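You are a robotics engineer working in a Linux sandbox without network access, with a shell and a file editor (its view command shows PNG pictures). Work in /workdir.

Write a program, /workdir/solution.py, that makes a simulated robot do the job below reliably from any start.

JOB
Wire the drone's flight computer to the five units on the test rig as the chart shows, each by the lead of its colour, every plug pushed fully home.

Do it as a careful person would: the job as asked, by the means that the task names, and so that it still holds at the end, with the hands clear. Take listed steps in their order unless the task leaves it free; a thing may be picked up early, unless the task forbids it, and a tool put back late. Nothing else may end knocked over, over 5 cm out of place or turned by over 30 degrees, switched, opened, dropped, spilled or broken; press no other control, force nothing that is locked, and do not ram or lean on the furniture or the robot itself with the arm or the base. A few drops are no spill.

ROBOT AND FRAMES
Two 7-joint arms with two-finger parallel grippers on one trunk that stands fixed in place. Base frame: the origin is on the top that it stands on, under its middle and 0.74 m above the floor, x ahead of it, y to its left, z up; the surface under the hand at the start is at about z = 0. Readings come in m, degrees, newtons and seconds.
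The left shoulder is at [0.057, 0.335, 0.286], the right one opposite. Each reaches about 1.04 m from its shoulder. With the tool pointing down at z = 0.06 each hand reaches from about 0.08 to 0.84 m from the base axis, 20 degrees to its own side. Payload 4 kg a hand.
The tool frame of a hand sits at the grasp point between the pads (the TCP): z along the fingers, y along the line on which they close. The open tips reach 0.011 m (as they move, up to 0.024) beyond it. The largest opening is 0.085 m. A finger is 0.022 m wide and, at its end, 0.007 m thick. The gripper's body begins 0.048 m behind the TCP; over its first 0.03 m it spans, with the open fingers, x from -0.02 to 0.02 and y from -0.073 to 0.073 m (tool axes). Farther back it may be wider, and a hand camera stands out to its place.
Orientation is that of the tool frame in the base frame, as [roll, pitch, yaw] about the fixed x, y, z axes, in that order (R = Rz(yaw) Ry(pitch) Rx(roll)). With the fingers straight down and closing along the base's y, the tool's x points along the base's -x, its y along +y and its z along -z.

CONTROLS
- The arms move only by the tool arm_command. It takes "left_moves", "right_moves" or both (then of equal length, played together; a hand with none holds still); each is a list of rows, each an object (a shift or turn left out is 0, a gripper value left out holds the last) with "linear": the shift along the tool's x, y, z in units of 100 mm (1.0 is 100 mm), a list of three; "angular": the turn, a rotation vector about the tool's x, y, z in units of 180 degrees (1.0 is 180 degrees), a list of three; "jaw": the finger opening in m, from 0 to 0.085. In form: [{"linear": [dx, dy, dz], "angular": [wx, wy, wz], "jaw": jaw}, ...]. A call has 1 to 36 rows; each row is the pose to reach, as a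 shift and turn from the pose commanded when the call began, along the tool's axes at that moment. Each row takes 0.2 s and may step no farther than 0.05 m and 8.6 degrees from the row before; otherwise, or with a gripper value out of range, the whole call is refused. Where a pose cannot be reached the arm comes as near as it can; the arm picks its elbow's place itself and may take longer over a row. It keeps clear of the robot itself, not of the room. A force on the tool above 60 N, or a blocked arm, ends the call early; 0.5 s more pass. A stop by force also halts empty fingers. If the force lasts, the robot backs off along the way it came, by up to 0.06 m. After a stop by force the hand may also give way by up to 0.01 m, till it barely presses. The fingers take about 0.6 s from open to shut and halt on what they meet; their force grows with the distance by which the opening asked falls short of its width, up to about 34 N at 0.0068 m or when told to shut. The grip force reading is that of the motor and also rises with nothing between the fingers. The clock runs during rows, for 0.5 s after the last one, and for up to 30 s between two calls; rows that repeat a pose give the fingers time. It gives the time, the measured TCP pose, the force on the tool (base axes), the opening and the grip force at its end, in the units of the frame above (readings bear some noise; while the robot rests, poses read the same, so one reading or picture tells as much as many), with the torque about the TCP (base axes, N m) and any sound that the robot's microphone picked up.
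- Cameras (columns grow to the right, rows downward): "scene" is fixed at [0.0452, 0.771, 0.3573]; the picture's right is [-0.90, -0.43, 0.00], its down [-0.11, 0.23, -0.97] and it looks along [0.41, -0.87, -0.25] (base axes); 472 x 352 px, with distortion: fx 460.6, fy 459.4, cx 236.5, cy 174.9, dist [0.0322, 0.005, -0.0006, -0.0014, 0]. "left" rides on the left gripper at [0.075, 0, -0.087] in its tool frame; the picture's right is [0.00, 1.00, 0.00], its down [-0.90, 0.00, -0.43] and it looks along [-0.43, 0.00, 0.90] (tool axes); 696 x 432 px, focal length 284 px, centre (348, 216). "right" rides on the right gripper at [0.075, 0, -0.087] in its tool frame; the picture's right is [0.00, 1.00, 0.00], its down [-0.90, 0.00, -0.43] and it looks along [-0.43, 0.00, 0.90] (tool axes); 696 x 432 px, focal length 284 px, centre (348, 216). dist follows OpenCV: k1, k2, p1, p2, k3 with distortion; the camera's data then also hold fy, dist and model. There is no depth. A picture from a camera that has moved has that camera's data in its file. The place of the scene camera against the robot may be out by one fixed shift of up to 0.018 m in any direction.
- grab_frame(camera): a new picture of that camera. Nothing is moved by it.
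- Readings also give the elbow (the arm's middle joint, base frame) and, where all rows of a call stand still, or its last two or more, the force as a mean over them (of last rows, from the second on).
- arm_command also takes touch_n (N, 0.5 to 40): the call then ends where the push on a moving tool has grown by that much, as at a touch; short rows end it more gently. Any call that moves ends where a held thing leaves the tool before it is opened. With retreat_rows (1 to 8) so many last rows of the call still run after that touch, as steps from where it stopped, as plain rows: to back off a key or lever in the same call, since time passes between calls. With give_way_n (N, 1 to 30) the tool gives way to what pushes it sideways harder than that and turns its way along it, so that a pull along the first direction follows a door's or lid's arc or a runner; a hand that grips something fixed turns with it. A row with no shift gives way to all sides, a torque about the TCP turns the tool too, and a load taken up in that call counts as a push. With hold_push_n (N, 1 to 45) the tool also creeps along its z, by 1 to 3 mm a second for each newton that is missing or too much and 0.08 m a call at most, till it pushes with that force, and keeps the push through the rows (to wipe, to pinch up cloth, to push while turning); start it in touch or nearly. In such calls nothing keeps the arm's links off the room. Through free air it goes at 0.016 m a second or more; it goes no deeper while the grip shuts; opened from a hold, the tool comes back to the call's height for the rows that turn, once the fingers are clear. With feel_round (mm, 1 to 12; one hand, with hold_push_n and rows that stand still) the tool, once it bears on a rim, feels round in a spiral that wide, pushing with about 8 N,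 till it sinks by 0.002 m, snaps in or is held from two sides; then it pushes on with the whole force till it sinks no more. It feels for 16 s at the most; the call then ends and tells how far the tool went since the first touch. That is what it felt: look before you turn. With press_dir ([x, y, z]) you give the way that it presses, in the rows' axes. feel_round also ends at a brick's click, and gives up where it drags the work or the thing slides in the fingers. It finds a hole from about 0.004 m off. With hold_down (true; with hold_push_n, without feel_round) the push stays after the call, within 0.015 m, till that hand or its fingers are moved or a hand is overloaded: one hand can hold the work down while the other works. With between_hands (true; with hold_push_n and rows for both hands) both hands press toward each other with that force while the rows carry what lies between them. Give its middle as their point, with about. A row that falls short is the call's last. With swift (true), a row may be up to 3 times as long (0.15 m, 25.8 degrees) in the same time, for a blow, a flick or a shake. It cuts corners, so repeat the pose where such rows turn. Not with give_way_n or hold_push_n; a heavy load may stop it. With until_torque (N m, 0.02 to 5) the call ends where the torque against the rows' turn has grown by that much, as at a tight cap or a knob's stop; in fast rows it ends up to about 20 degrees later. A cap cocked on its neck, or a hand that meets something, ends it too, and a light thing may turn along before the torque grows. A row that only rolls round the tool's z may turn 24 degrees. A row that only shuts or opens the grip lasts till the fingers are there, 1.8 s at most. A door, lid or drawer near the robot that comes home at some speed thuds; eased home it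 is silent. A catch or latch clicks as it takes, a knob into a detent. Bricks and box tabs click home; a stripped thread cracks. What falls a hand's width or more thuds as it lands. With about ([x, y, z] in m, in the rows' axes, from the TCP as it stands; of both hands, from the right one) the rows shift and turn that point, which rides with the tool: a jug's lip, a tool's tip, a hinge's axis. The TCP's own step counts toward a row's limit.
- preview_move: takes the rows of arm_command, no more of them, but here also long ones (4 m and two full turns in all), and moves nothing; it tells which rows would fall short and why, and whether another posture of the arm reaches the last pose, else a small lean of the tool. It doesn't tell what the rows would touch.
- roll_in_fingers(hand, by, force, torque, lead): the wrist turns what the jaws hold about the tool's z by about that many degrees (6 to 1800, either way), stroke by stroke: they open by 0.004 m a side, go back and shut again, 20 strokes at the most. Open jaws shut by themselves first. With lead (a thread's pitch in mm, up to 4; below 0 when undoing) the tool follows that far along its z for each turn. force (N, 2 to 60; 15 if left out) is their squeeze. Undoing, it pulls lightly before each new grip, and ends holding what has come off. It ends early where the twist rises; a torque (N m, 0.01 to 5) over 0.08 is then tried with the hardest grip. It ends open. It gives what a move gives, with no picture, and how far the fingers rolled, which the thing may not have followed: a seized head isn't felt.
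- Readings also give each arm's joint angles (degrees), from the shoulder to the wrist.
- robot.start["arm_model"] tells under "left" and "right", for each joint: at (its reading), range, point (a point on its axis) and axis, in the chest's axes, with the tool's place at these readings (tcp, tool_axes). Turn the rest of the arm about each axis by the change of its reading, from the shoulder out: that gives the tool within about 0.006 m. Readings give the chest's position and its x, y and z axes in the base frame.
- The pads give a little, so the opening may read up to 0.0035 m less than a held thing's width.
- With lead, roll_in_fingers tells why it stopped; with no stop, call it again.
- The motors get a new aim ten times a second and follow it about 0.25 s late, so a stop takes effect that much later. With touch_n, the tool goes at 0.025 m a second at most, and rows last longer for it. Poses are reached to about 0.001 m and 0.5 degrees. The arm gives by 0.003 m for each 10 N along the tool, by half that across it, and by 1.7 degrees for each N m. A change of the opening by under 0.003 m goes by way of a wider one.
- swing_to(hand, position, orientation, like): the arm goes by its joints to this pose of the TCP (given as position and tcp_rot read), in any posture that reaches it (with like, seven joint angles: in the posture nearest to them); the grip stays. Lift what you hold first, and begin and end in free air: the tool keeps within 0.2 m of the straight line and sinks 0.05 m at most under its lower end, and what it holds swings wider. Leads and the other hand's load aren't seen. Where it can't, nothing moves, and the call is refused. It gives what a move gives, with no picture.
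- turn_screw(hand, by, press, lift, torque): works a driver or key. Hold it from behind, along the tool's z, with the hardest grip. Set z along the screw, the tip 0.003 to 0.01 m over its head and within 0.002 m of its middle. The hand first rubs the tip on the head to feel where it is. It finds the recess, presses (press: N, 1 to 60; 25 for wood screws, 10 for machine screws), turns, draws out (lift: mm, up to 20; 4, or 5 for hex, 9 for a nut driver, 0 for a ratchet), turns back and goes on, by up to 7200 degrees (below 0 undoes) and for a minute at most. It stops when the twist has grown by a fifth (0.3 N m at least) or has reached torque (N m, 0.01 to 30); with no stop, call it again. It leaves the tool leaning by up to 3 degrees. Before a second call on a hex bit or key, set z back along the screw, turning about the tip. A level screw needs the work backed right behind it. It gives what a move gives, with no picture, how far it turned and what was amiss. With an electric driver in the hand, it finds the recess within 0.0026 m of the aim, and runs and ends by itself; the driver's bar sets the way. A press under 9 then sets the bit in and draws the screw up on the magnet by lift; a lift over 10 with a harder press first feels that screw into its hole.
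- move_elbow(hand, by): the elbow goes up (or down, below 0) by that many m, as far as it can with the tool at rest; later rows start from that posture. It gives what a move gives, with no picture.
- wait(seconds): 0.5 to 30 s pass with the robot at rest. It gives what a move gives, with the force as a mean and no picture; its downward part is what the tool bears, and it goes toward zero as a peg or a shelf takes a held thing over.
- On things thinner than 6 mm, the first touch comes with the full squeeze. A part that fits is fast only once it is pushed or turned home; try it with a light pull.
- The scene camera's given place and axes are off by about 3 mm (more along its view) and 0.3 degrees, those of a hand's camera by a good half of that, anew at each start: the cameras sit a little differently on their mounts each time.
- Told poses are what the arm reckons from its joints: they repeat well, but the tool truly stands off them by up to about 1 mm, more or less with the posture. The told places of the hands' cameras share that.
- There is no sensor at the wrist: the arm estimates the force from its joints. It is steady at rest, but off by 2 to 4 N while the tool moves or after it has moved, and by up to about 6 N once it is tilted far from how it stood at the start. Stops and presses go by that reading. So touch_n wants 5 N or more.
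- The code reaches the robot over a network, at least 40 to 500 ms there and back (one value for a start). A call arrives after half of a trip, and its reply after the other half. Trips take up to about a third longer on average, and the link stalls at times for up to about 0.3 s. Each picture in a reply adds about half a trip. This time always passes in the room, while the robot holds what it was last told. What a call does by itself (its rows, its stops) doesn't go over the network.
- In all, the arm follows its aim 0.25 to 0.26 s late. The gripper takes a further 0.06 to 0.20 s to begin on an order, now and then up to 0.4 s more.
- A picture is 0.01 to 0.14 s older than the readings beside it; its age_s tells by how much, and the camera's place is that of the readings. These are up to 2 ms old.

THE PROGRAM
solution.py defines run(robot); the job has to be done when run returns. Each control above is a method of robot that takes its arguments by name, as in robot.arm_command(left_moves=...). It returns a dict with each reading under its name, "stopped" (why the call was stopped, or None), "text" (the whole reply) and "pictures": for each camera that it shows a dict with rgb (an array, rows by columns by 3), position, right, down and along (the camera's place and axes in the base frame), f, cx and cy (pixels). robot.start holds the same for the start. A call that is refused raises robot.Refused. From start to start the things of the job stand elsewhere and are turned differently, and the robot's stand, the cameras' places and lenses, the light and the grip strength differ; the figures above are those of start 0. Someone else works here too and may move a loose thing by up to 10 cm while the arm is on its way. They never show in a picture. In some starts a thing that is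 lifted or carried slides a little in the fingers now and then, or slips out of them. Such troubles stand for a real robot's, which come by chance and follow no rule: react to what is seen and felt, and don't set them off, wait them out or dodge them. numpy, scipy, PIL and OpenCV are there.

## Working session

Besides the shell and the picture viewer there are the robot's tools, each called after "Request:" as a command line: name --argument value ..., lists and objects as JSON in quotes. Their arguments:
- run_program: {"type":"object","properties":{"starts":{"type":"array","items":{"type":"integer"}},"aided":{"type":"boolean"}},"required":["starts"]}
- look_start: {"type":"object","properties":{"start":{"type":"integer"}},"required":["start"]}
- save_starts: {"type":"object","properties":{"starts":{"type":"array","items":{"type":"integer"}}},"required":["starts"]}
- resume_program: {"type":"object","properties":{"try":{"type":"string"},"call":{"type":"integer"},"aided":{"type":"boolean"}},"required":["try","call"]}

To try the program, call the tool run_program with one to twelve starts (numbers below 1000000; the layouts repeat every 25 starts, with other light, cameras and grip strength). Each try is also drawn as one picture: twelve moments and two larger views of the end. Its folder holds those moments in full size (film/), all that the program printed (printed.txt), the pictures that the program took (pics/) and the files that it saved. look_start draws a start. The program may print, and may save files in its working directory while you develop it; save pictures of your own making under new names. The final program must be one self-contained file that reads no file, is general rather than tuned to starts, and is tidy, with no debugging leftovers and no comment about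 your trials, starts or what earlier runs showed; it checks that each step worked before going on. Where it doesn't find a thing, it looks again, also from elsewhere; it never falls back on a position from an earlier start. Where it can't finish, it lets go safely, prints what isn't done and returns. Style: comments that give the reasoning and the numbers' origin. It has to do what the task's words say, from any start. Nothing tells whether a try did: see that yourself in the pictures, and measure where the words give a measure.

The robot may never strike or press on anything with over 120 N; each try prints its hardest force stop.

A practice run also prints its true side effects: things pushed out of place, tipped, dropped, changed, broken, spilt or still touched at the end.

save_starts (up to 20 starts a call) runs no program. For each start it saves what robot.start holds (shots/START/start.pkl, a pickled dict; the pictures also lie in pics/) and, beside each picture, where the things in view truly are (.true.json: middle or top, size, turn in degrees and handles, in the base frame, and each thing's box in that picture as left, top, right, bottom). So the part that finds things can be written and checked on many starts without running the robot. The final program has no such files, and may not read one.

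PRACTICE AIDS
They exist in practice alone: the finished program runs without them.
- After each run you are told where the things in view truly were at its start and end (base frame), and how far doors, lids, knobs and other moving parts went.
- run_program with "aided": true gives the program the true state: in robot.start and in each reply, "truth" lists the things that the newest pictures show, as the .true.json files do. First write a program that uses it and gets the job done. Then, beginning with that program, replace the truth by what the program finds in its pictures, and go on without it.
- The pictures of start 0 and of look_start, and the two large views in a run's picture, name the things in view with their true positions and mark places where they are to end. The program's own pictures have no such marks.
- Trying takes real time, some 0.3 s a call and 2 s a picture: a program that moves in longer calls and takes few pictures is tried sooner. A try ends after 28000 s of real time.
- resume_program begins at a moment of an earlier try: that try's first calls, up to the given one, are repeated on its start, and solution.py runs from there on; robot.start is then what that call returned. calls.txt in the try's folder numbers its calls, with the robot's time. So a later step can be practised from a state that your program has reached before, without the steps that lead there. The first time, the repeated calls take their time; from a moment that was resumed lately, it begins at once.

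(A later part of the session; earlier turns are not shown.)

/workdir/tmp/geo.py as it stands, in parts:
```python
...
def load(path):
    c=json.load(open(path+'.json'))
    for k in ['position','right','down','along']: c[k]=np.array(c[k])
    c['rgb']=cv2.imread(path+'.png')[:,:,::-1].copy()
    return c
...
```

View /workdir/tmp/m1.png

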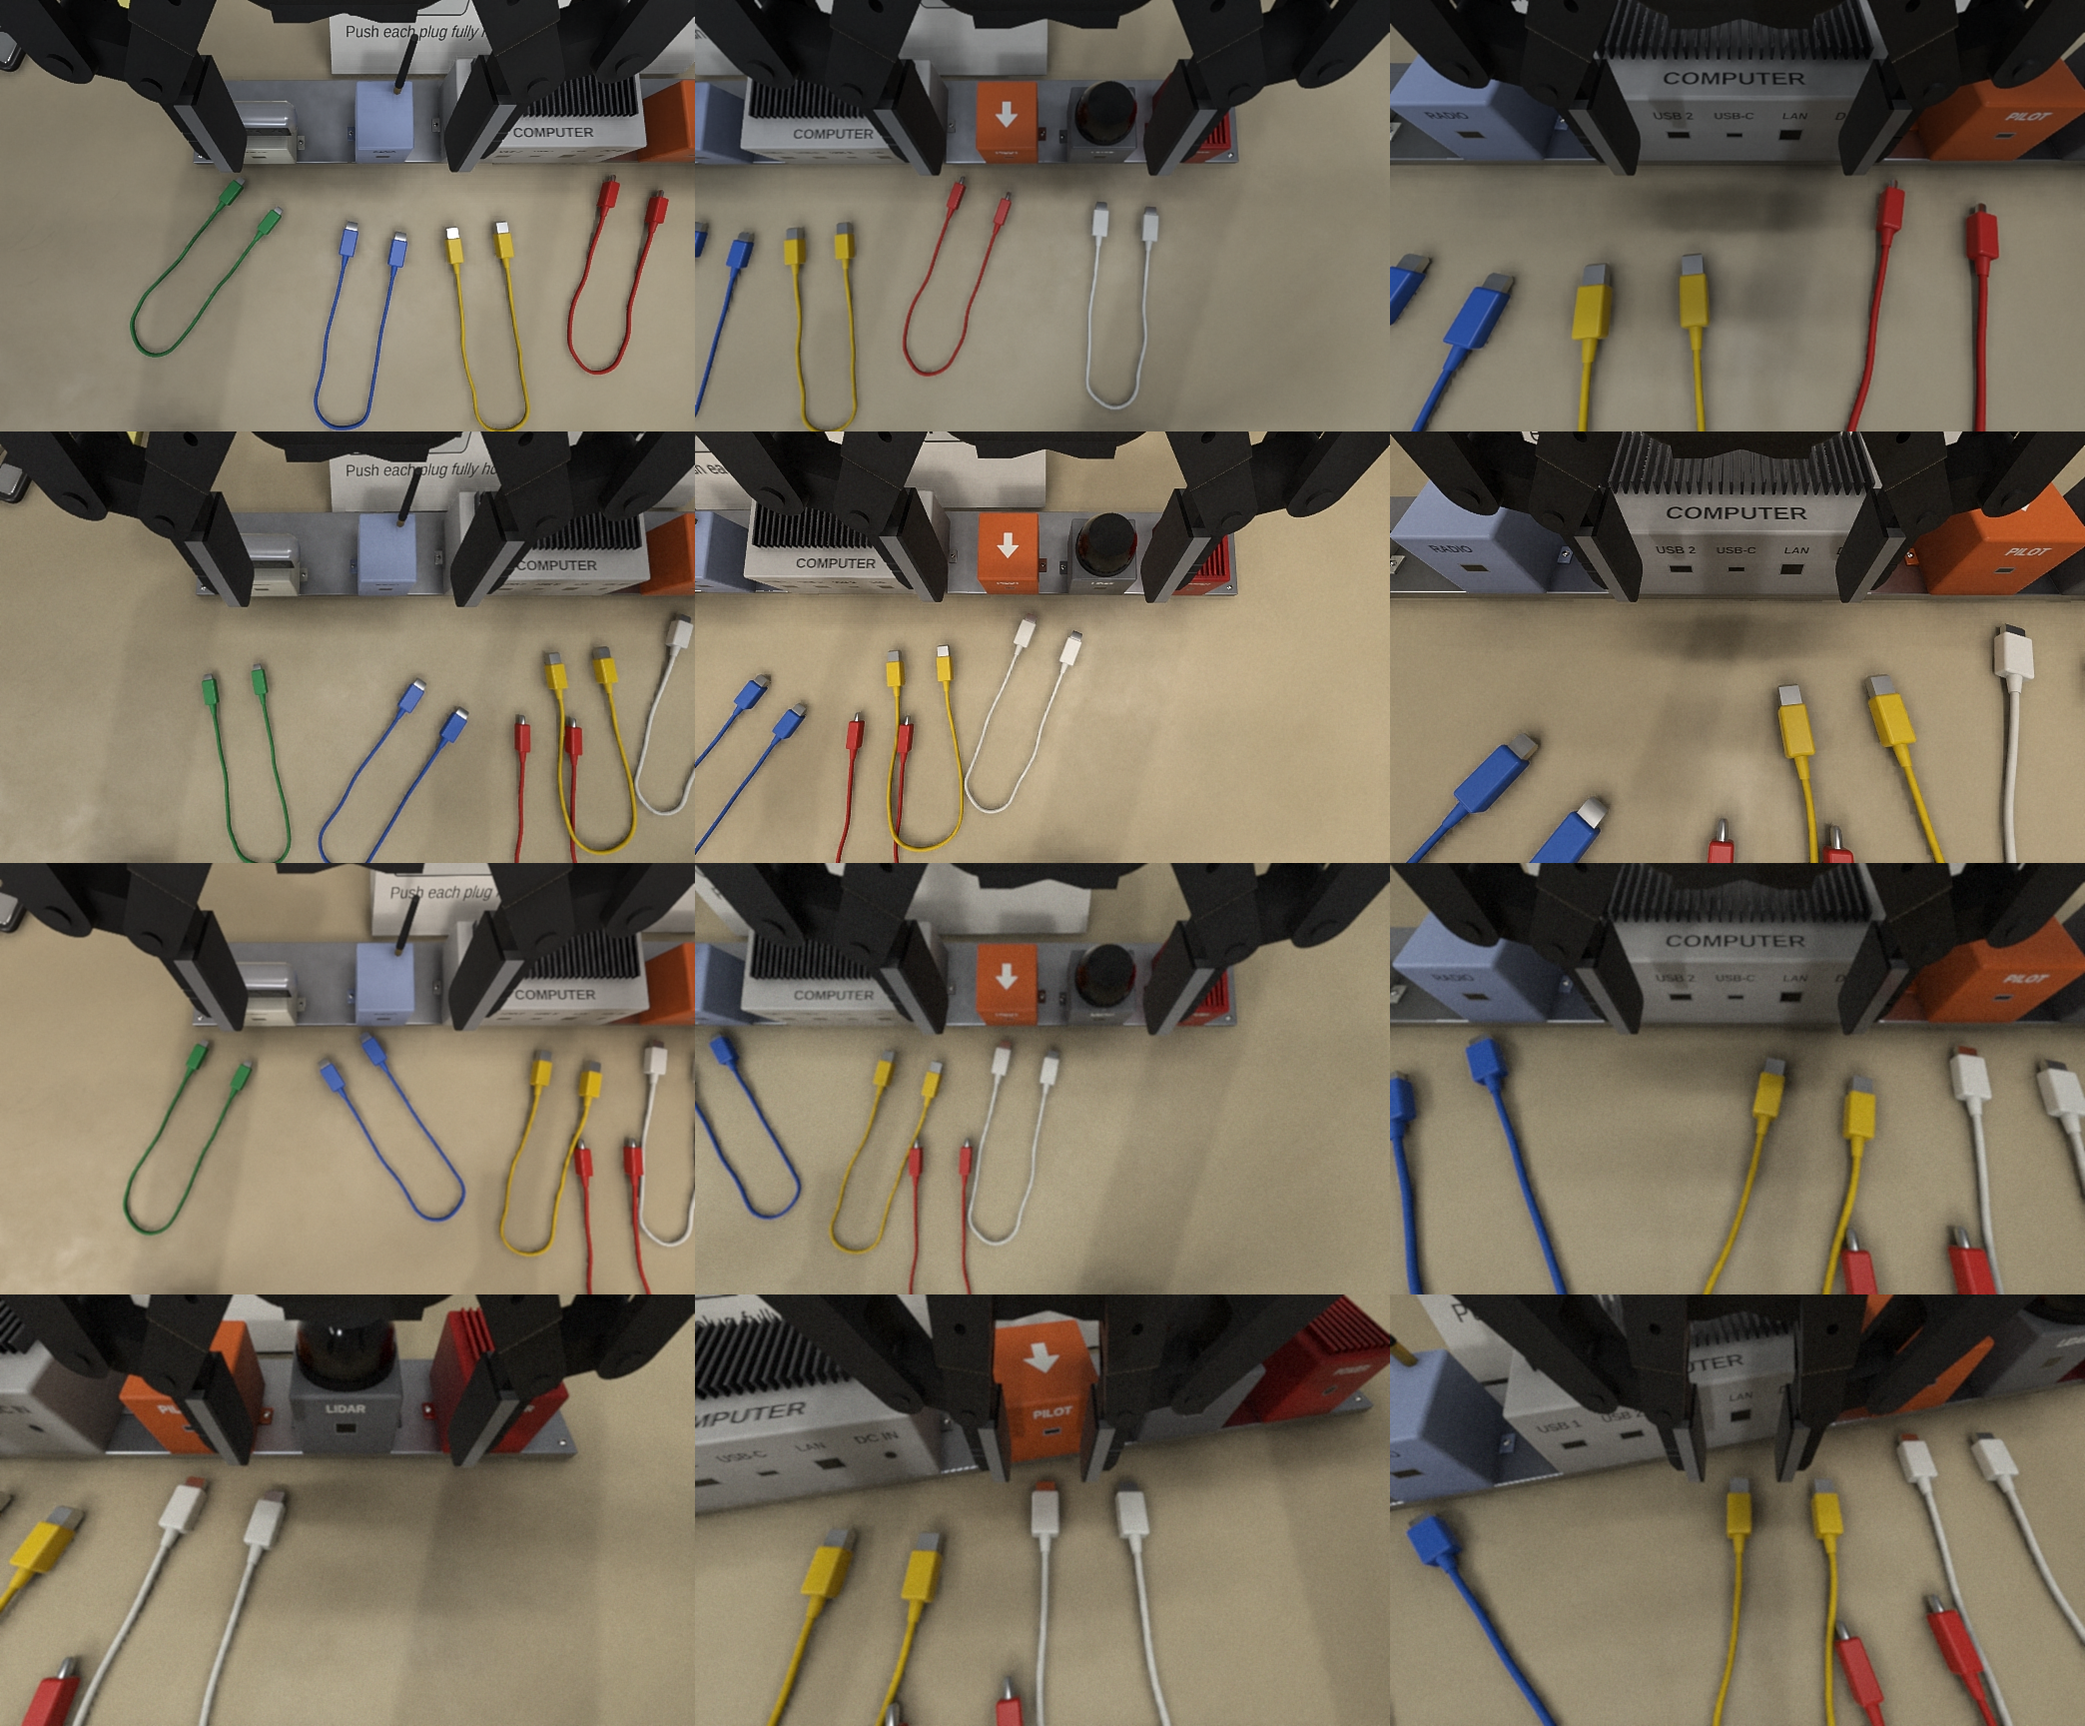

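```bash
cd /workdir/tmp; cat > kin.py <<'E'
import pickle,numpy as np
from scipy.spatial.transform import Rotation as Rot
def fk(M,q):
    R=np.eye(3); t=np.zeros(3); pts=[]
    for a,p,d in zip(M['axis'],M['point'],np.radians(np.array(q)-M['at'])):
        pts.append(R@p+t)
        a=np.array(a)/np.linalg.norm(a); Q=Rot.from_rotvec(a*d).as_matrix(); p=np.array(p)
        t=t+R@(p-Q@p); R=R@Q
    return R@M['tcp']+t+[0,0,0.286], R@np.array(M['tool_axes']).T, np.array(pts)+[0,0,0.286]
E
python3 -c "
from kin import *
for i in range(25):
    s=pickle.load(open(f'../shots/{i}/start.pkl','rb'))
    print(i,np.round(s['left_joint angles']).astype(int),np.round(s['right_joint angles']).astype(int))
s=pickle.load(open('../shots/0/start.pkl','rb'))
M=s['arm_model']['right']
print(fk(M,[-33.5, 38.3, -55.6, 118.1, 44.1, 47.2, 131.3]))
from scipy.optimize import least_squares
D=np.array([[-1.,0,0],[0,1,0],[0,0,-1]])
for P in [(0.42,-0.42,0.055),(0.38,-0.33,0.055),(0.33,-0.33,0.025),(0.42,0,0.055),(0.3,0,0.025),(0.42,0.15,0.025)]:
  print(P)
  for j3 in (-90,-60,-30,0,30,60):
    def res(x):
        q=[x[0],x[1],j3,*x[2:]]; p,R,_=fk(M,q); return np.r_[p-P,Rot.from_matrix(R.T@D).as_rotvec()]
    r=least_squares(res,[j3*0.5,40,110,-j3*0.7,45,100]); q=[r.x[0],r.x[1],j3,*r.x[2:]]
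    print('   ',np.round(q),round(r.cost,6),np.round(fk(M,q)[2][3],2))
"
```

```text
0 [-29  23 -74  82  22  92 136] [-34  20 -75  84  19  91 140]
1 [ 20  36 -20  56  12  90 143] [-39  18 -76  86  18  89 143]
2 [-39  28 -74  83  27  89 147] [ -9  19 -45  89  14  77 142]
3 [ -3  12 -30  90   6  79 152] [-37  19 -75  87  19  88 142]
4 [ 25  12 -18  83   4  85 137] [-46  34 -85  88  34  89 141]
5 [-40  30 -72  93  29  79 145] [ 14   9 -26  87   4  85 140]
6 [-51  37 -91  92  37  89 139] [ 34  13  -8  88   2  79 139]
7 [ -9  19 -48  82  14  85 142] [ -3  18 -40  82  12  84 143]
8 [ 19  10 -22  85   4  85 139] [ -7  18 -44  84  13  82 143]
9 [  2  22 -37  87  14  76 140] [ -6  19 -43  86  13  81 142]
10 [  4  23 -35  88  13  74 139] [-30  33 -68  88  31  80 140]
11 [-12  13 -40  92   8  78 152] [ 16   8 -22  86   3  86 142]
12 [ 12  24 -30  82  12  78 138] [112 -32  66 100  29  93 132]
13 [  0  12 -26  92   5  77 153] [ -8  18 -45  80  13  87 143]
14 [  5  22 -34  87  12  75 140] [-37  34 -81  81  34  92 139]
15 [  0  22 -38  91  14  72 139] [ -8  20 -44  94  15  72 141]
16 [ 24  39 -18  53  11  90 141] [   1   16   36   92  -10   76 -143]
17 [ 28  26 -15  63   6  91 139] [-49  37 -90  92  37  88 138]
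18 [ -2  13 -27  97   6  71 154] [-13  19 -48  95  15  72 142]
19 [  0  24 -42  87  16  75 136] [ -6  19 -44  82  13  84 142]
20 [ 18  36 -24  61  14  85 142] [112 -32  67 104  30  90 131]
21 [ 19   1 -11  94   0  84 150] [  1  22 -40  84  14  78 138]
22 [-29  20 -67  90  19  82 140] [ 19  23 -21  79   8  79 140]
23 [  1  15 -30  89   8  78 149] [-11  18 -48  84  13  84 143]
24 [ 36  28  -5  56   2  96 140] [121 -41  78  97  40  92 135]
(array([ 0.42025184, -0.29907584,  0.09994114]), array([[-1.00000033e+00, -5.23298245e-04,  5.64780353e-04],
       [-5.22878780e-04,  9.99999788e-01,  1.18430327e-03],
       [-5.65900132e-04,  1.18350819e-03, -9.99999389e-01]]), array([[ 0.06      , -0.33      ,  0.1577    ],
       [ 0.05707647, -0.33445118,  0.286     ],
       [ 0.16228854, -0.41182865,  0.45113206],
       [ 0.26960147, -0.47849013,  0.6195114 ],
       [ 0.36910055, -0.35812959,  0.48136032],
       [ 0.42026549, -0.29957118,  0.4094409 ],
       [ 0.42024253, -0.29917297,  0.24204111]]))
(0.42, -0.42, 0.055)
    [-60.  76. -90. 118.  78.  83. 122.] 0.0 [ 0.26 -0.69  0.39]
    [-53.  50. -60. 119.  60.  50. 137.] 0.0 [ 0.24 -0.59  0.56]
    [-36.  36. -30. 119.  33.  33. 162.] 0.0 [ 0.26 -0.48  0.63]
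    [-14.  32.   0. 120.   0.  28. 194.] 0.0 [ 0.28 -0.39  0.64]
    [  7.  34.  30. 121. -32.  33. 226.] 0.0 [ 0.3  -0.31  0.63]
    [ 26.  45.  60. 121. -56.  48. 249.] 0.0 [ 0.34 -0.21  0.58]
(0.38, -0.33, 0.055)
    [-48.  73. -90. 128.  77.  80. 101.] 0.0 [ 0.32 -0.63  0.41]
    [-41.  46. -60. 128.  62.  45. 118.] 0.0 [ 0.28 -0.53  0.58]
    [-23.  33. -30. 128.  36.  27. 144.] 0.0 [ 0.26 -0.42  0.64]
    [ -0.  29.   0. 129.   0.  22. 180.] 0.0 [ 0.26 -0.34  0.66]
    [ 22.  31.  30. 130. -34.  27. 215.] 0.0 [ 0.26 -0.25  0.65]
    [ 41.  41.  60. 131. -57.  42. 240.] 0.0 [ 0.27 -0.15  0.6 ]
(0.33, -0.33, 0.025)
    [-48.  79. -90. 138.  83.  82.  90.] 0.0 [ 0.33 -0.64  0.37]
    [-41.  50. -60. 138.  77.  43. 100.] 0.0 [ 0.3  -0.55  0.56]
    [-23.  36. -30. 138.  62.  19. 117.] 0.0 [ 0.28 -0.43  0.63]
    [ -0.  31.   0. 139.   0.   9. 180.] 0.0 [ 0.28 -0.34  0.64]
    [ 22.  34.  30. 140. -60.  19. 242.] 0.0 [ 0.28 -0.25  0.63]
    [ 41.  45.  60. 141. -74.  39. 259.] 0.0 [ 0.29 -0.14  0.58]
(0.42, 0, 0.055)
    [  4.  80. -90.  95.  80.  89.  80.] 0.0 [ 0.47 -0.31  0.36]
    [ 10.  59. -60.  95.  57.  62.  92.] 0.0 [ 0.41 -0.28  0.51]
    [ 24.  46. -30.  96.  30.  46. 113.] 0.0 [ 0.34 -0.21  0.58]
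    [ 42.  42.   0.  97.   0.  41. 138.] 0.0 [ 0.27 -0.15  0.6 ]
    [ 61.  44.  30.  98. -29.  46. 162.] 0.0 [ 0.21 -0.07  0.58]
    [ 77.  55.  60.  98. -54.  61. 182.] 0.0 [0.15 0.01 0.52]
(0.3, 0, 0.025)
    [ 11.  83. -90. 112.  84.  87.  57.] 0.0 [ 0.47 -0.26  0.34]
    [ 17.  57. -60. 112.  65.  53.  68.] 0.0 [ 0.4  -0.24  0.52]
    [ 33.  43. -30. 113.  38.  34.  91.] 0.0 [ 0.3  -0.18  0.59]
    [ 54.  39.   0. 114.   0.  27. 126.] 0.0 [ 0.22 -0.12  0.61]
    [ 75.  42.  30. 115. -37.  33. 161.] 0.0 [ 0.14 -0.06  0.6 ]
    [ 92.  53.  60. 115. -62.  52. 183.] 0.0 [0.06 0.01 0.53]
(0.42, 0.15, 0.025)
    [ 25.  86. -90.  69.  86.  91.  86.] 0.0 [ 0.45 -0.16  0.32]
    [ 29.  71. -60.  70.  60.  71.  92.] 0.0 [ 0.41 -0.15  0.43]
    [ 39.  60. -30.  70.  31.  58. 107.] 0.0 [ 0.35 -0.11  0.5 ]
    [ 53.  56.   0.  71.   0.  53. 127.] 0.0 [ 0.27 -0.06  0.52]
    [ 68.  58.  30.  72. -30.  58. 147.] 0.0 [ 0.2  -0.    0.51]
    [ 79.  68.  60.  72. -58.  71. 161.] 0.0 [0.14 0.05 0.44]
```

```bash
cd /workdir; cat > exp3.py <<'E'
import numpy as np, cv2, pickle, time
from scipy.spatial.transform import Rotation as Rot
DOWN = np.array([[-1.,0,0],[0,1,0],[0,0,-1]])
def pose_R(yaw=0., lean=0., roll=0.):
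    return (Rot.from_euler('z',yaw,degrees=True)*Rot.from_euler('x',roll,degrees=True)*Rot.from_euler('y',-lean,degrees=True)).as_matrix()@DOWN
class Arm:
    def __init__(s, robot, side):
        s.robot, s.side = robot, side; s.sg=1 if side=='left' else -1
        s.take(robot.start); s.sync(); s.sh=np.array([0.057,0.335*s.sg,0.286])
    def sync(s): s.pc, s.Rc = s.p.copy(), s.R.copy()
    def take(s, r):
        s.r = r
        s.p = np.array(r[s.side+'_position']); s.R = Rot.from_euler('xyz', r[s.side+'_tcp_rot'], degrees=True).as_matrix()
        s.F = np.array(r[s.side+'_contact_force']); s.w = r[s.side+'_gripper_width']; s.q=r[s.side+'_joint angles']
    def path(s, way, jaw=None, step=0.045, turn=8., **kw):
        poses=[]; p0,R0=s.pc,s.Rc
        for p,R in way:
            p=np.array(p,float); w=Rot.from_matrix(R0.T@R).as_rotvec()
            n=int(max(1,np.ceil(np.linalg.norm(p-p0)/step),np.ceil(np.degrees(np.linalg.norm(w))/turn)))
            poses+=[(p0+(p-p0)*i/n,R0@Rot.from_rotvec(w*i/n).as_matrix()) for i in range(1,n+1)]; p0,R0=p,R
        for k in range(0,len(poses),36):
            part=poses[k:k+36]
            rows=[dict(linear=(s.Rc.T@(p-s.pc)*10).tolist(),angular=(Rot.from_matrix(s.Rc.T@R).as_rotvec()/np.pi).tolist(),**({} if jaw is None else {'jaw':jaw})) for p,R in part]
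            r=s.robot.arm_command(**{s.side+'_moves':rows},**kw); s.take(r); s.pc,s.Rc=part[-1]
            ex=[l for l in r['text'].split('\n') if not l.startswith(('left_','right_','chest','clock','left joints','right joints','stops so'))]
            if ex and 'touch_n' not in kw: print('   !',ex,np.round(s.p-s.pc,3),s.q)
            if 'now the measured one' in r['text']: s.sync(); return False
        return True
    def go(s,p=None,R=None,**kw): return s.path([(s.pc if p is None else p, s.Rc if R is None else R)],**kw)
    def settle(s,p,R):
        s.go(p,R)
        if np.linalg.norm(s.p-p)>0.0007: s.go(s.pc+p-s.p,R@s.R.T@s.Rc)
    def look(s):
        r = s.robot.grab_frame(camera=s.side); s.truth=r.get('truth'); return r['pictures'][s.side]
    def reach(s,p): return np.linalg.norm(np.array(p)+[0,0,0.31]-s.sh)
def onplane(c,u,v,z):
    d=c['along']+np.multiply.outer((u-c['cx'])/c['f'],c['right'])+np.multiply.outer((v-c['cy'])/c['f'],c['down'])
    return c['position']+d*((z-c['position'][2])/d[...,2])[...,None]
def rough(c):
    hsv=cv2.cvtColor(c['rgb'],cv2.COLOR_RGB2HSV)
    m=((hsv[...,0]>=6)&(hsv[...,0]<=15)&(hsv[...,1]>150)&(hsv[...,2]>90)).astype(np.uint8)
    m=cv2.morphologyEx(m,cv2.MORPH_OPEN,np.ones((5,5)))
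    n,lab,st,ce=cv2.connectedComponentsWithStats(m); k=1+np.argmax(st[1:,4])
    v,u=np.nonzero(lab==k); P=onplane(c,u+.5,v+.5,0.06)
    return np.percentile(P[:,0],99)-0.067, np.percentile(P[:,1],[1,99]).mean()+0.165
HALF={'yellow':0.026,'red':0.025,'blue':0.025,'white':0.025,'green':0.023}
W={'yellow':0.015,'red':0.012,'blue':0.017,'white':0.017,'green':0.014}
H={'yellow':0.013,'red':0.012,'blue':0.010,'white':0.010,'green':0.009}
JOBS=[('white',0.034,1),('white',0.16,0),('red',-0.068,1),('red',-0.355,0),('yellow',-0.034,1),('yellow',-0.26,0),('green',0,-1),('green',-0.165,0),('blue',0.068,-1),('blue',0.29,0)]
def run(robot):
    L=Arm(robot,'left'); R=Arm(robot,'right'); D=[]
    def snap(A,tag):
        c=A.look(); D.append(dict(tag=tag,side=A.side,pic=c,p=A.p,R=A.R,w=A.w,truth=A.truth,q=A.q)); return c
    fx,yc=rough(robot.start['pictures']['right']); fx=round(fx/0.05)*0.05; yc=round((yc+0.01)/0.05)*0.05-0.01
    def park(A): A.path([([A.pc[0],A.pc[1],max(A.pc[2],0.2)],A.Rc),([0.40,0.42*A.sg,0.30],pose_R())],jaw=None)
    for A in (R,L):
        A.take(robot.swing_to(hand=A.side,position=[0.40,0.42*A.sg,0.33],orientation=[180,0,180],like=[-55,40,-80,100,40,80,140])); A.sync(); print(A.q,A.r['clock'])
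    cur=L
    try:
      for k,(col,dy,sg) in enumerate(JOBS):
        cur.path([([cur.pc[0],cur.pc[1],max(cur.pc[2],0.2)],cur.Rc),([0.38,yc-0.03,0.32],pose_R(0,-20))],jaw=0.085); snap(cur,'survey')
        allp=[t for t in cur.truth if 'plug' in t['name'] and t['centre'][2]<0.028]
        print('loose',' '.join(f"{t['name'][0]}({t['centre'][0]},{t['centre'][1]},{t['yaw']+90:.0f},{t['foot_top_z'][1]*1000:.0f})" for t in allp))
        ps=sorted([t for t in allp if t['name'].startswith(col)],key=lambda t:-sg*t['centre'][1])
        if not ps: continue
        t=ps[0]; c=np.array(t['centre']); yaw=(t['yaw']+90+180)%360-180
        S=np.array([fx,yc+dy,0.036])
        def cost(A):
            d=[A.reach([c[0],c[1],0.025]),A.reach(S+[-0.02,0,0.02])]
            return max(0,max(d)-0.70)*1000+max(0,0.25-min(d))*1000+max(0,-A.sg*yaw-35)*0.3+max(d)
        A=min((L,R),key=cost)
        print('==',col,dy,A.side,round(cost(A),2))
        if A is not cur: park(cur); cur=A
        Rg=pose_R(yaw); back=0.002
        g=c-back*np.array([np.cos(np.radians(yaw)),np.sin(np.radians(yaw)),0])
        A.path([([g[0],g[1],0.2],Rg),([g[0],g[1],0.085],Rg)],jaw=W[col]+0.010); snap(A,'hover')
        A.go(A.pc+np.array([g[0],g[1],0.085])-A.p-[0,0,0.0595]); snap(A,'down')
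        A.go(jaw=0.0); dz=A.p[2]-H[col]/2; snap(A,'shut'); print('   grip',A.w,A.F,np.round(A.p-g,4))
        T=np.array([fx-HALF[col]-back-0.006,yc+dy,0.036+dz])
        h=0.10 if sg else 0.2
        A.path([(A.pc+[-0.01,0,0.06],Rg),([min(A.pc[0],fx-0.06),A.pc[1]*0.8+T[1]*0.2,h],Rg),([fx-0.06,A.pc[1]*0.2+T[1]*0.8,h],pose_R()),(T+[-0.01,0,0.035],pose_R())],step=0.03)
        A.settle(T,pose_R()); snap(A,'pre')
        tt=[t for t in A.truth if t['name']==col+' plug' and abs(t['centre'][1]-T[1])<0.01 and t['centre'][2]>0.025]
        if tt: print('   held',np.round((np.array(tt[0]['centre'])-A.p-[back,0,-dz])*1000),tt[0]['tilt'],tt[0]['yaw'])
        A.go(A.pc+[0.036,0,0],step=0.0015,touch_n=20); print('   push',np.round((A.p-T)*1000,1),A.F,'snap' in A.r['text'],A.r['stopped'] and A.r['stopped'][:60])
        A.go(jaw=W[col]+0.005); A.go(A.pc+[-0.004,0,0.04]); snap(A,'after')
      cur.path([([0.38,yc-0.03,0.32],pose_R(0,-20))],jaw=0.085); snap(cur,'survey')
    finally: pickle.dump(D,open('data.pkl','wb'))
E
cp exp3.py solution.py
```

```text
(no output)
```

Request:
run_program --starts '[0,12,16]' --aided true

```text
start 0: the program ran to its end; ended at 228 s after 165 calls; force stops 2, the hardest at 60 N; side effects: none; picture: runs/009_start0/film.png
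truly, at the start (base frame, m): blue lead middle [0.244, 0.122, 0.004]; blue plug middle [0.367, 0.095, 0.005], turned -110.0 degrees; blue plug middle [0.331, 0.062, 0.005], turned -104.0 degrees; white lead middle [0.303, -0.273, 0.003]; white plug middle [0.419, -0.249, 0.005], turned -92.0 degrees; white plug middle [0.417, -0.305, 0.005], turned -92.0 degrees; green lead middle [0.236, 0.185, 0.002]; green plug middle [0.326, 0.258, 0.005], turned -63.0 degrees; green plug middle [0.35, 0.208, 0.005], turned -68.0 degrees; yellow lead middle [0.296, -0.064, 0.003]; yellow plug middle [0.406, -0.017, 0.007], turned -80.0 degrees; yellow plug middle [0.416, -0.072, 0.007], turned -80.0 degrees; red lead middle [0.226, -0.143, 0.003]; red plug middle [0.344, -0.146, 0.006], turned -105.0 degrees; red plug middle [0.329, -0.2, 0.006], turned -105.0 degrees; wiring chart middle [0.664, -0.02, 0.133], turned -90.0 degrees
truly, at the end (base frame, m): blue lead middle [0.302, 0.216, 0.01]; blue plug middle [0.434, 0.28, 0.036], turned -90.0 degrees; blue plug middle [0.354, 0.072, 0.005], turned -142.0 degrees; white lead middle [0.396, 0.211, 0.028]; white plug middle [0.435, 0.208, 0.012], turned 48.0 degrees; white plug middle [0.434, 0.15, 0.037], turned -90.0 degrees; green lead middle [0.344, -0.091, 0.021]; green plug middle [0.434, -0.175, 0.036], turned -90.0 degrees; green plug middle [0.434, -0.01, 0.036], turned -90.0 degrees; yellow lead middle [0.336, -0.157, 0.02]; yellow plug middle [0.437, -0.044, 0.036], turned -89.0 degrees; yellow plug middle [0.437, -0.27, 0.036], turned -90.0 degrees; red lead middle [0.231, -0.137, 0.003]; red plug middle [0.344, -0.145, 0.006], turned -104.0 degrees; red plug middle [0.343, -0.16, 0.006], turned -93.0 degrees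; wiring chart middle [0.664, -0.02, 0.133], turned -90.0 degrees
truly, parts that move: stapler arm turns from 0 (shut) to 9 (open) degrees: -0 at the start, -0 to -0 on the way, -0 at the end
push [22.1 -0.4 -0.1] [-2.7  1.8 -1.5] False stopped in row 23 (right hand): the force on the tool change
loose b(0.367,0.095,-20,10) b(0.331,0.062,-14,10) g(0.326,0.258,27,9) g(0.35,0.208,22,9) y(0.406,-0.017,10,13) y(0.416,-0.072,10,13) r(0.344,-0.145,-14,12) r(0.343,-0.16,-4,12)
== yellow -0.034 right 0.48
   grip 0.0149 [ 0.2  1.  -0.1] [-0.     -0.0001  0.0185]
   held [0. 0. 1.] 90 -90.0
   push [19.1  0.  -0.1] [-1.6  0.7 -0.4] True stopped in row 21 (right hand): the force on the tool change
loose b(0.367,0.095,-20,10) b(0.331,0.062,-14,10) g(0.326,0.258,27,9) g(0.35,0.208,22,9) y(0.416,-0.073,12,13) r(0.344,-0.145,-14,12) r(0.343,-0.16,-4,12)
== yellow -0.26 right 0.45
   grip 0.0152 [-3.2  0.2  0.4] [0.0006 0.0007 0.019 ]
   held [-0. -0.  0.] 90 -90.0
   push [19.3 -0.4 -0.2] [-2.8  0.8 -0.6] True stopped in row 21 (right hand): the force on the tool change
loose b(0.367,0.095,-20,10) b(0.331,0.062,-14,10) g(0.326,0.258,27,9) g(0.35,0.208,22,9) r(0.344,-0.145,-14,12) r(0.343,-0.16,-3,12)
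== green 0 left 0.51
   grip 0.014 [-2.5  0.8  1.9] [-0.0002  0.0007  0.0204]
   held [-0.  1.  0.] 90 -90.0
   push [13.2 -0.3  0. ] [-5.  -0.3  0.8] True stopped in row 17 (left hand): the force on the tool changed
loose b(0.356,0.094,-4,10) b(0.336,0.061,4,10) g(0.332,0.254,68,9) r(0.344,-0.145,-14,12) r(0.343,-0.16,-3,12)
== green -0.165 left 0.64
   grip 0.014 [-2.2  0.1  0.6] [ 0.0005 -0.0003  0.0211]
   held [0. 0. 0.] 90 -90.0
   push [13.  -0.2  0. ] [-3.6  1.5 -0.3] True stopped in row 19 (left hand): the force on the tool changed
loose b(0.356,0.094,-4,10) b(0.336,0.061,4,10) r(0.344,-0.145,-14,12) r(0.343,-0.16,-3,12)
== blue 0.068 left 0.47
   ! ['stopped in row 1 (left hand): the force on the tool passed its limit at 60 N (the readings are from after the stop); the commanded pose is now the measured one'] [-0.046  0.     0.006] [14.2, 46.3, -45.4, 116.8, 53.5, 40.6, 81.3]
   grip 0.0027 [-1.   0.5  9.7] [ 0.0008 -0.0011  0.0286]
   push [17.5  0.5 -0.6] [-6.5  0.8  0. ] False stopped in row 21 (left hand): the force on the tool changed
   ! ['heard: pop'] [-0.017 -0.001 -0.004] [17.6, 46.2, -61.4, 58.6, 20.6, 101.7, 111.1]
loose b(0.357,0.097,-8,10) b(0.347,0.057,4,10) w(0.386,-0.006,-46,10) r(0.344,-0.145,-14,12) r(0.343,-0.16,-3,12)
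== blue 0.29 left 0.39
   grip 0.0168 [-2.  -0.3  1.2] [-0.     -0.0005  0.02  ]
   held [0. 0. 1.] 91 -90.0
   push [15.2 -0.2  0.1] [-4.3  0.6  0.7] True stopped in row 18 (left hand): the force on the tool changed

start 12: the program ran to its end; ended at 269 s after 166 calls; force stops 0; side effects: none; picture: runs/009_start12/film.png
truly, at the start (base frame, m): blue lead middle [0.191, 0.133, 0.003]; blue plug middle [0.309, 0.136, 0.005], turned -102.0 degrees; blue plug middle [0.297, 0.082, 0.005], turned -102.0 degrees; white lead middle [0.215, -0.342, 0.003]; white plug middle [0.332, -0.325, 0.005], turned -96.0 degrees; white plug middle [0.326, -0.381, 0.005], turned -96.0 degrees; green lead middle [0.259, 0.318, 0.002]; green plug middle [0.366, 0.272, 0.005], turned -127.0 degrees; green plug middle [0.332, 0.228, 0.005], turned -127.0 degrees; yellow lead middle [0.189, -0.022, 0.003]; yellow plug middle [0.302, 0.018, 0.007], turned -84.0 degrees; yellow plug middle [0.307, -0.038, 0.007], turned -84.0 degrees; red lead middle [0.245, -0.151, 0.003]; red plug middle [0.363, -0.161, 0.006], turned -109.0 degrees; red plug middle [0.344, -0.214, 0.006], turned -109.0 degrees; wiring chart middle [0.607, -0.055, 0.133], turned -90.0 degrees
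truly, at the end (base frame, m): blue lead middle [0.285, 0.118, 0.02]; blue plug middle [0.384, 0.23, 0.036], turned -90.0 degrees; blue plug middle [0.384, 0.008, 0.036], turned -90.0 degrees; white lead middle [0.283, 0.0, 0.019]; white plug middle [0.29, -0.139, 0.009], turned -97.0 degrees; white plug middle [0.384, 0.1, 0.036], turned -90.0 degrees; green lead middle [0.294, -0.14, 0.021]; green plug middle [0.384, -0.225, 0.037], turned -91.0 degrees; green plug middle [0.384, -0.06, 0.036], turned -90.0 degrees; yellow lead middle [0.269, -0.216, 0.018]; yellow plug middle [0.387, -0.32, 0.037], turned -90.0 degrees; yellow plug middle [0.317, -0.056, 0.007], turned 150.0 degrees; red lead middle [0.302, -0.273, 0.017]; red plug middle [0.384, -0.129, 0.035], turned -87.0 degrees; red plug middle [0.384, -0.415, 0.036], turned -90.0 degrees; wiring chart middle [0.607, -0.055, 0.133], turned -90.0 degrees
truly, parts that move: stapler arm turns from 0 (shut) to 9 (open) degrees: -0 at the start, -0 to -0 on the way, -0 at the end
40.5, 87.5]
   held [ 2. -1. -2.] 78 -90.0
   push [ 4.3 -1.1 -1.2] [-3.1 -1.8  1. ] False stopped in row 11 (right hand): the force on the tool change
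loose b(0.309,0.136,-12,10) b(0.297,0.082,-12,10) w(0.4,-0.171,-35,45) g(0.366,0.272,-37,9) g(0.332,0.228,-37,9) y(0.372,-0.095,9,14) y(0.313,-0.037,72,13)
== yellow -0.26 right 0.4
   grip 0.015 [-1.7 -1.4  1.7] [ 0.001  -0.0008  0.0186]
   ! ['right hand out of reach, approached as far as the arm can: row 17 (row 17: joint 4 at its end (1 is at the shoulder); short by 0.006 m and 0.0 degrees)'] [-0.114  0.014  0.032] [-59.5, 28.3, -87.8, 145.2, 44.5, 42.7, 115.9]
   ! ['right hand out of reach, approached as far as the arm can: row 1 (row 1: joint 4 at its end (1 is at the shoulder); short by 0.031 m and 0.0 degrees)'] [-0.121  0.014  0.063] [-56.7, 31.6, -87.2, 144.8, 47.8, 44.8, 111.9]
   held [-1. -0.  0.] 88 -90.0
   push [20.   0.1  0. ] [-3.1 -0.7  1.3] True stopped in row 21 (right hand): the force on the tool change
loose b(0.309,0.136,-12,10) b(0.297,0.082,-12,10) w(0.29,-0.139,-6,18) g(0.366,0.272,-37,9) g(0.332,0.228,-37,9) y(0.317,-0.056,240,13)
== green 0 right 0.63
   ! ['right hand out of reach, approached as far as the arm can: row 10 (row 10: the arm would meet the other arm; short by 0.024 m and 0.0 degrees)'] [-0.135  0.014  0.124] [58.5, 48.9, -42.3, 60.4, 30.4, 80.9, 48.1]
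   grip 0.014 [-0.9 -1.9 -0.3] [-0.0002 -0.0004  0.0201]
   held [ 0. -0.  0.] 90 -90.0
   push [12.6 -0.3  0. ] [-2.5 -0.4  0.2] True stopped in row 17 (right hand): the force on the tool change
loose b(0.307,0.136,-5,10) b(0.297,0.082,-12,10) w(0.29,-0.139,-6,18) g(0.224,0.161,77,13) y(0.317,-0.056,240,13)
== green -0.165 left 4.55
   grip 0.014 [ 2.3 -0.1  7.7] [ 0.0015 -0.0002  0.0216]
   held [ 1. -1.  2.] 86 -90.0
   push [12.6 -0.5  0. ] [-3.   1.   0.9] True stopped in row 18 (left hand): the force on the tool changed
loose b(0.303,0.135,-7,10) b(0.297,0.082,-12,10) w(0.29,-0.139,-6,18) y(0.317,-0.056,240,13)
== blue 0.068 left 0.47
   grip 0.0168 [-0.8  0.  -0.4] [ 0.0003 -0.0008  0.0202]
   held [0. 0. 0.] 90 -90.0
   push [15.7 -0.3  0. ] [-2.3 -2.2 -1.2] True stopped in row 20 (left hand): the force on the tool changed
loose b(0.315,0.14,29,10) w(0.29,-0.139,-6,18) y(0.317,-0.056,240,13)
== blue 0.29 left 0.35
   grip 0.0168 [-0.5 -1.3  0. ] [ 0.0001 -0.0002  0.0201]
   held [ 0.  0. -0.] 90 -90.0
   push [15.   0.2  0. ] [-1.8 -0.2  0.4] True stopped in row 20 (left hand): the force on the tool changed

start 16: the program ran to its end; ended at 276 s after 168 calls; force stops 2, the hardest at 66 N; side effects: none; picture: runs/009_start16/film.png
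truly, at the start (base frame, m): blue lead middle [0.173, 0.062, 0.003]; blue plug middle [0.283, 0.02, 0.005], turned -125.0 degrees; blue plug middle [0.251, -0.026, 0.005], turned -125.0 degrees; white lead middle [0.237, -0.274, 0.003]; white plug middle [0.354, -0.289, 0.005], turned -111.0 degrees; white plug middle [0.334, -0.341, 0.005], turned -111.0 degrees; green lead middle [0.184, 0.194, 0.002]; green plug middle [0.289, 0.244, 0.005], turned -79.0 degrees; green plug middle [0.3, 0.189, 0.005], turned -79.0 degrees; yellow lead middle [0.198, -0.181, 0.004]; yellow plug middle [0.309, -0.144, 0.007], turned -84.0 degrees; yellow plug middle [0.316, -0.2, 0.007], turned -84.0 degrees; red lead middle [0.125, -0.124, 0.003]; red plug middle [0.24, -0.103, 0.006], turned -93.0 degrees; red plug middle [0.237, -0.159, 0.006], turned -93.0 degrees; wiring chart middle [0.602, -0.101, 0.133], turned -89.0 degrees
truly, at the end (base frame, m): blue lead middle [0.237, 0.129, 0.011]; blue plug middle [0.384, 0.18, 0.036], turned -90.0 degrees; blue plug middle [0.246, -0.028, 0.005], turned -159.0 degrees; white lead middle [0.395, -0.027, 0.094]; white plug middle [0.384, 0.05, 0.036], turned -90.0 degrees; green lead middle [0.294, -0.191, 0.02]; green plug middle [0.384, -0.275, 0.036], turned -90.0 degrees; green plug middle [0.384, -0.11, 0.036], turned -90.0 degrees; yellow lead middle [0.295, -0.304, 0.008]; yellow plug middle [0.348, -0.231, 0.012], turned -55.0 degrees; yellow plug middle [0.292, -0.195, 0.008], turned 10.0 degrees; red lead middle [0.304, -0.322, 0.015]; red plug middle [0.384, -0.178, 0.035], turned -89.0 degrees; red plug middle [0.384, -0.465, 0.036], turned -90.0 degrees; wiring chart middle [0.602, -0.101, 0.133], turned -89.0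 degrees
truly, parts that move: stapler arm turns from 0 (shut) to 9 (open) degrees: -0 at the start, -0 to -0 on the way, -0 at the end
der); short by 0.009 m and 8.0 degrees)'] [-0.03   0.046  0.109] [-174.4, -2.8, -171.1, 125.8, 0.6, 51.3, 175.1]
   ! ['right hand out of reach, approached as far as the arm can: row 1 (row 1: joint 1, 7 at its end (1 is at the shoulder); short by 0.041 m and 3.0 degrees)'] [-0.062  0.092  0.218] [-174.2, -8.1, -170.4, 128.5, -0.5, 43.4, 175.7]
   push [  0.   39.  110.3] [-1.8 -0.7 -1.6] False None
   ! ['right hand out of reach, approached as far as the arm can: row 10 (row 10: joint 3, 6 at its end (1 is at the shoulder); short by 0.039 m and 3.0 degrees)'] [ 0.002 -0.009  0.159] [-155.4, -16.5, -175.0, 56.1, -6.5, 117.4, 143.9]
loose b(0.283,0.02,-35,10) b(0.251,-0.026,-35,10) g(0.289,0.244,11,9) g(0.3,0.189,11,9) y(0.348,-0.231,35,25) y(0.292,-0.195,100,17)
== green 0 left 0.56
   grip 0.0139 [-0.2 -1.   0.4] [-0.0013 -0.0004  0.0202]
   held [ 1. -1. -0.] 90 -90.0
   push [11.4  0.1 -0.3] [-2.7 -1.  -1. ] True stopped in row 18 (left hand): the force on the tool changed
loose b(0.283,0.02,-35,10) b(0.251,-0.026,-35,10) g(0.287,0.174,75,9) y(0.348,-0.231,35,25) y(0.292,-0.195,100,17)
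== green -0.165 left 0.69
   grip 0.0139 [ 0.1 -2.7 -0.4] [-0.0009  0.0003  0.0207]
   held [-0.  0.  1.] 91 -90.0
   push [13.5  0.1 -0.4] [-1.6 -0.9 -1.5] True stopped in row 19 (left hand): the force on the tool changed
loose b(0.283,0.02,-35,10) b(0.251,-0.026,-35,10) y(0.348,-0.231,35,25) y(0.292,-0.195,100,17)
== blue 0.068 right 0.44
   grip 0.0023 [-5.8 -6.2 23.1] [ 0.0289 -0.0006  0.02  ]
   ! ['heard: pop'] [ 0.06  -0.024  0.154] [-117.5, -21.8, -147.7, 95.0, -3.8, 61.5, 135.4]
   ! ['stopped in row 4 (right hand): the force on the tool passed its limit at 66 N (the readings are from after the stop); the commanded pose is now the measured one'] [ 0.105 -0.033  0.188] [-130.4, -35.5, -161.1, 103.7, -14.7, 42.8, 155.4]
   push [50.3 -5.5 31.9] [-1.  -1.4  1.8] False stopped in row 15 (right hand): the force on the tool change
loose b(0.283,0.02,-35,10) b(0.245,-0.034,-43,10) y(0.348,-0.231,35,25) y(0.292,-0.195,100,17)
== blue 0.29 left 0.39
   ! ['right hand out of reach, approached as far as the arm can: row 5 (row 5: joint 3, 7 at its end (1 is at the shoulder); short by 0.029 m and 2.0 degrees)'] [-0.037  0.148  0.01 ] [-170.8, -8.7, -175.3, 97.6, -1.6, 84.4, 175.6]
   grip 0.0172 [-0.8 -1.3 -0.5] [-0.0016 -0.0002  0.0198]
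   held [ 1. -1. -0.] 90 -90.0
   push [13.8  0.5  0. ] [-2.8 -2.1  1. ] True stopped in row 18 (left hand): the force on the tool changed
```

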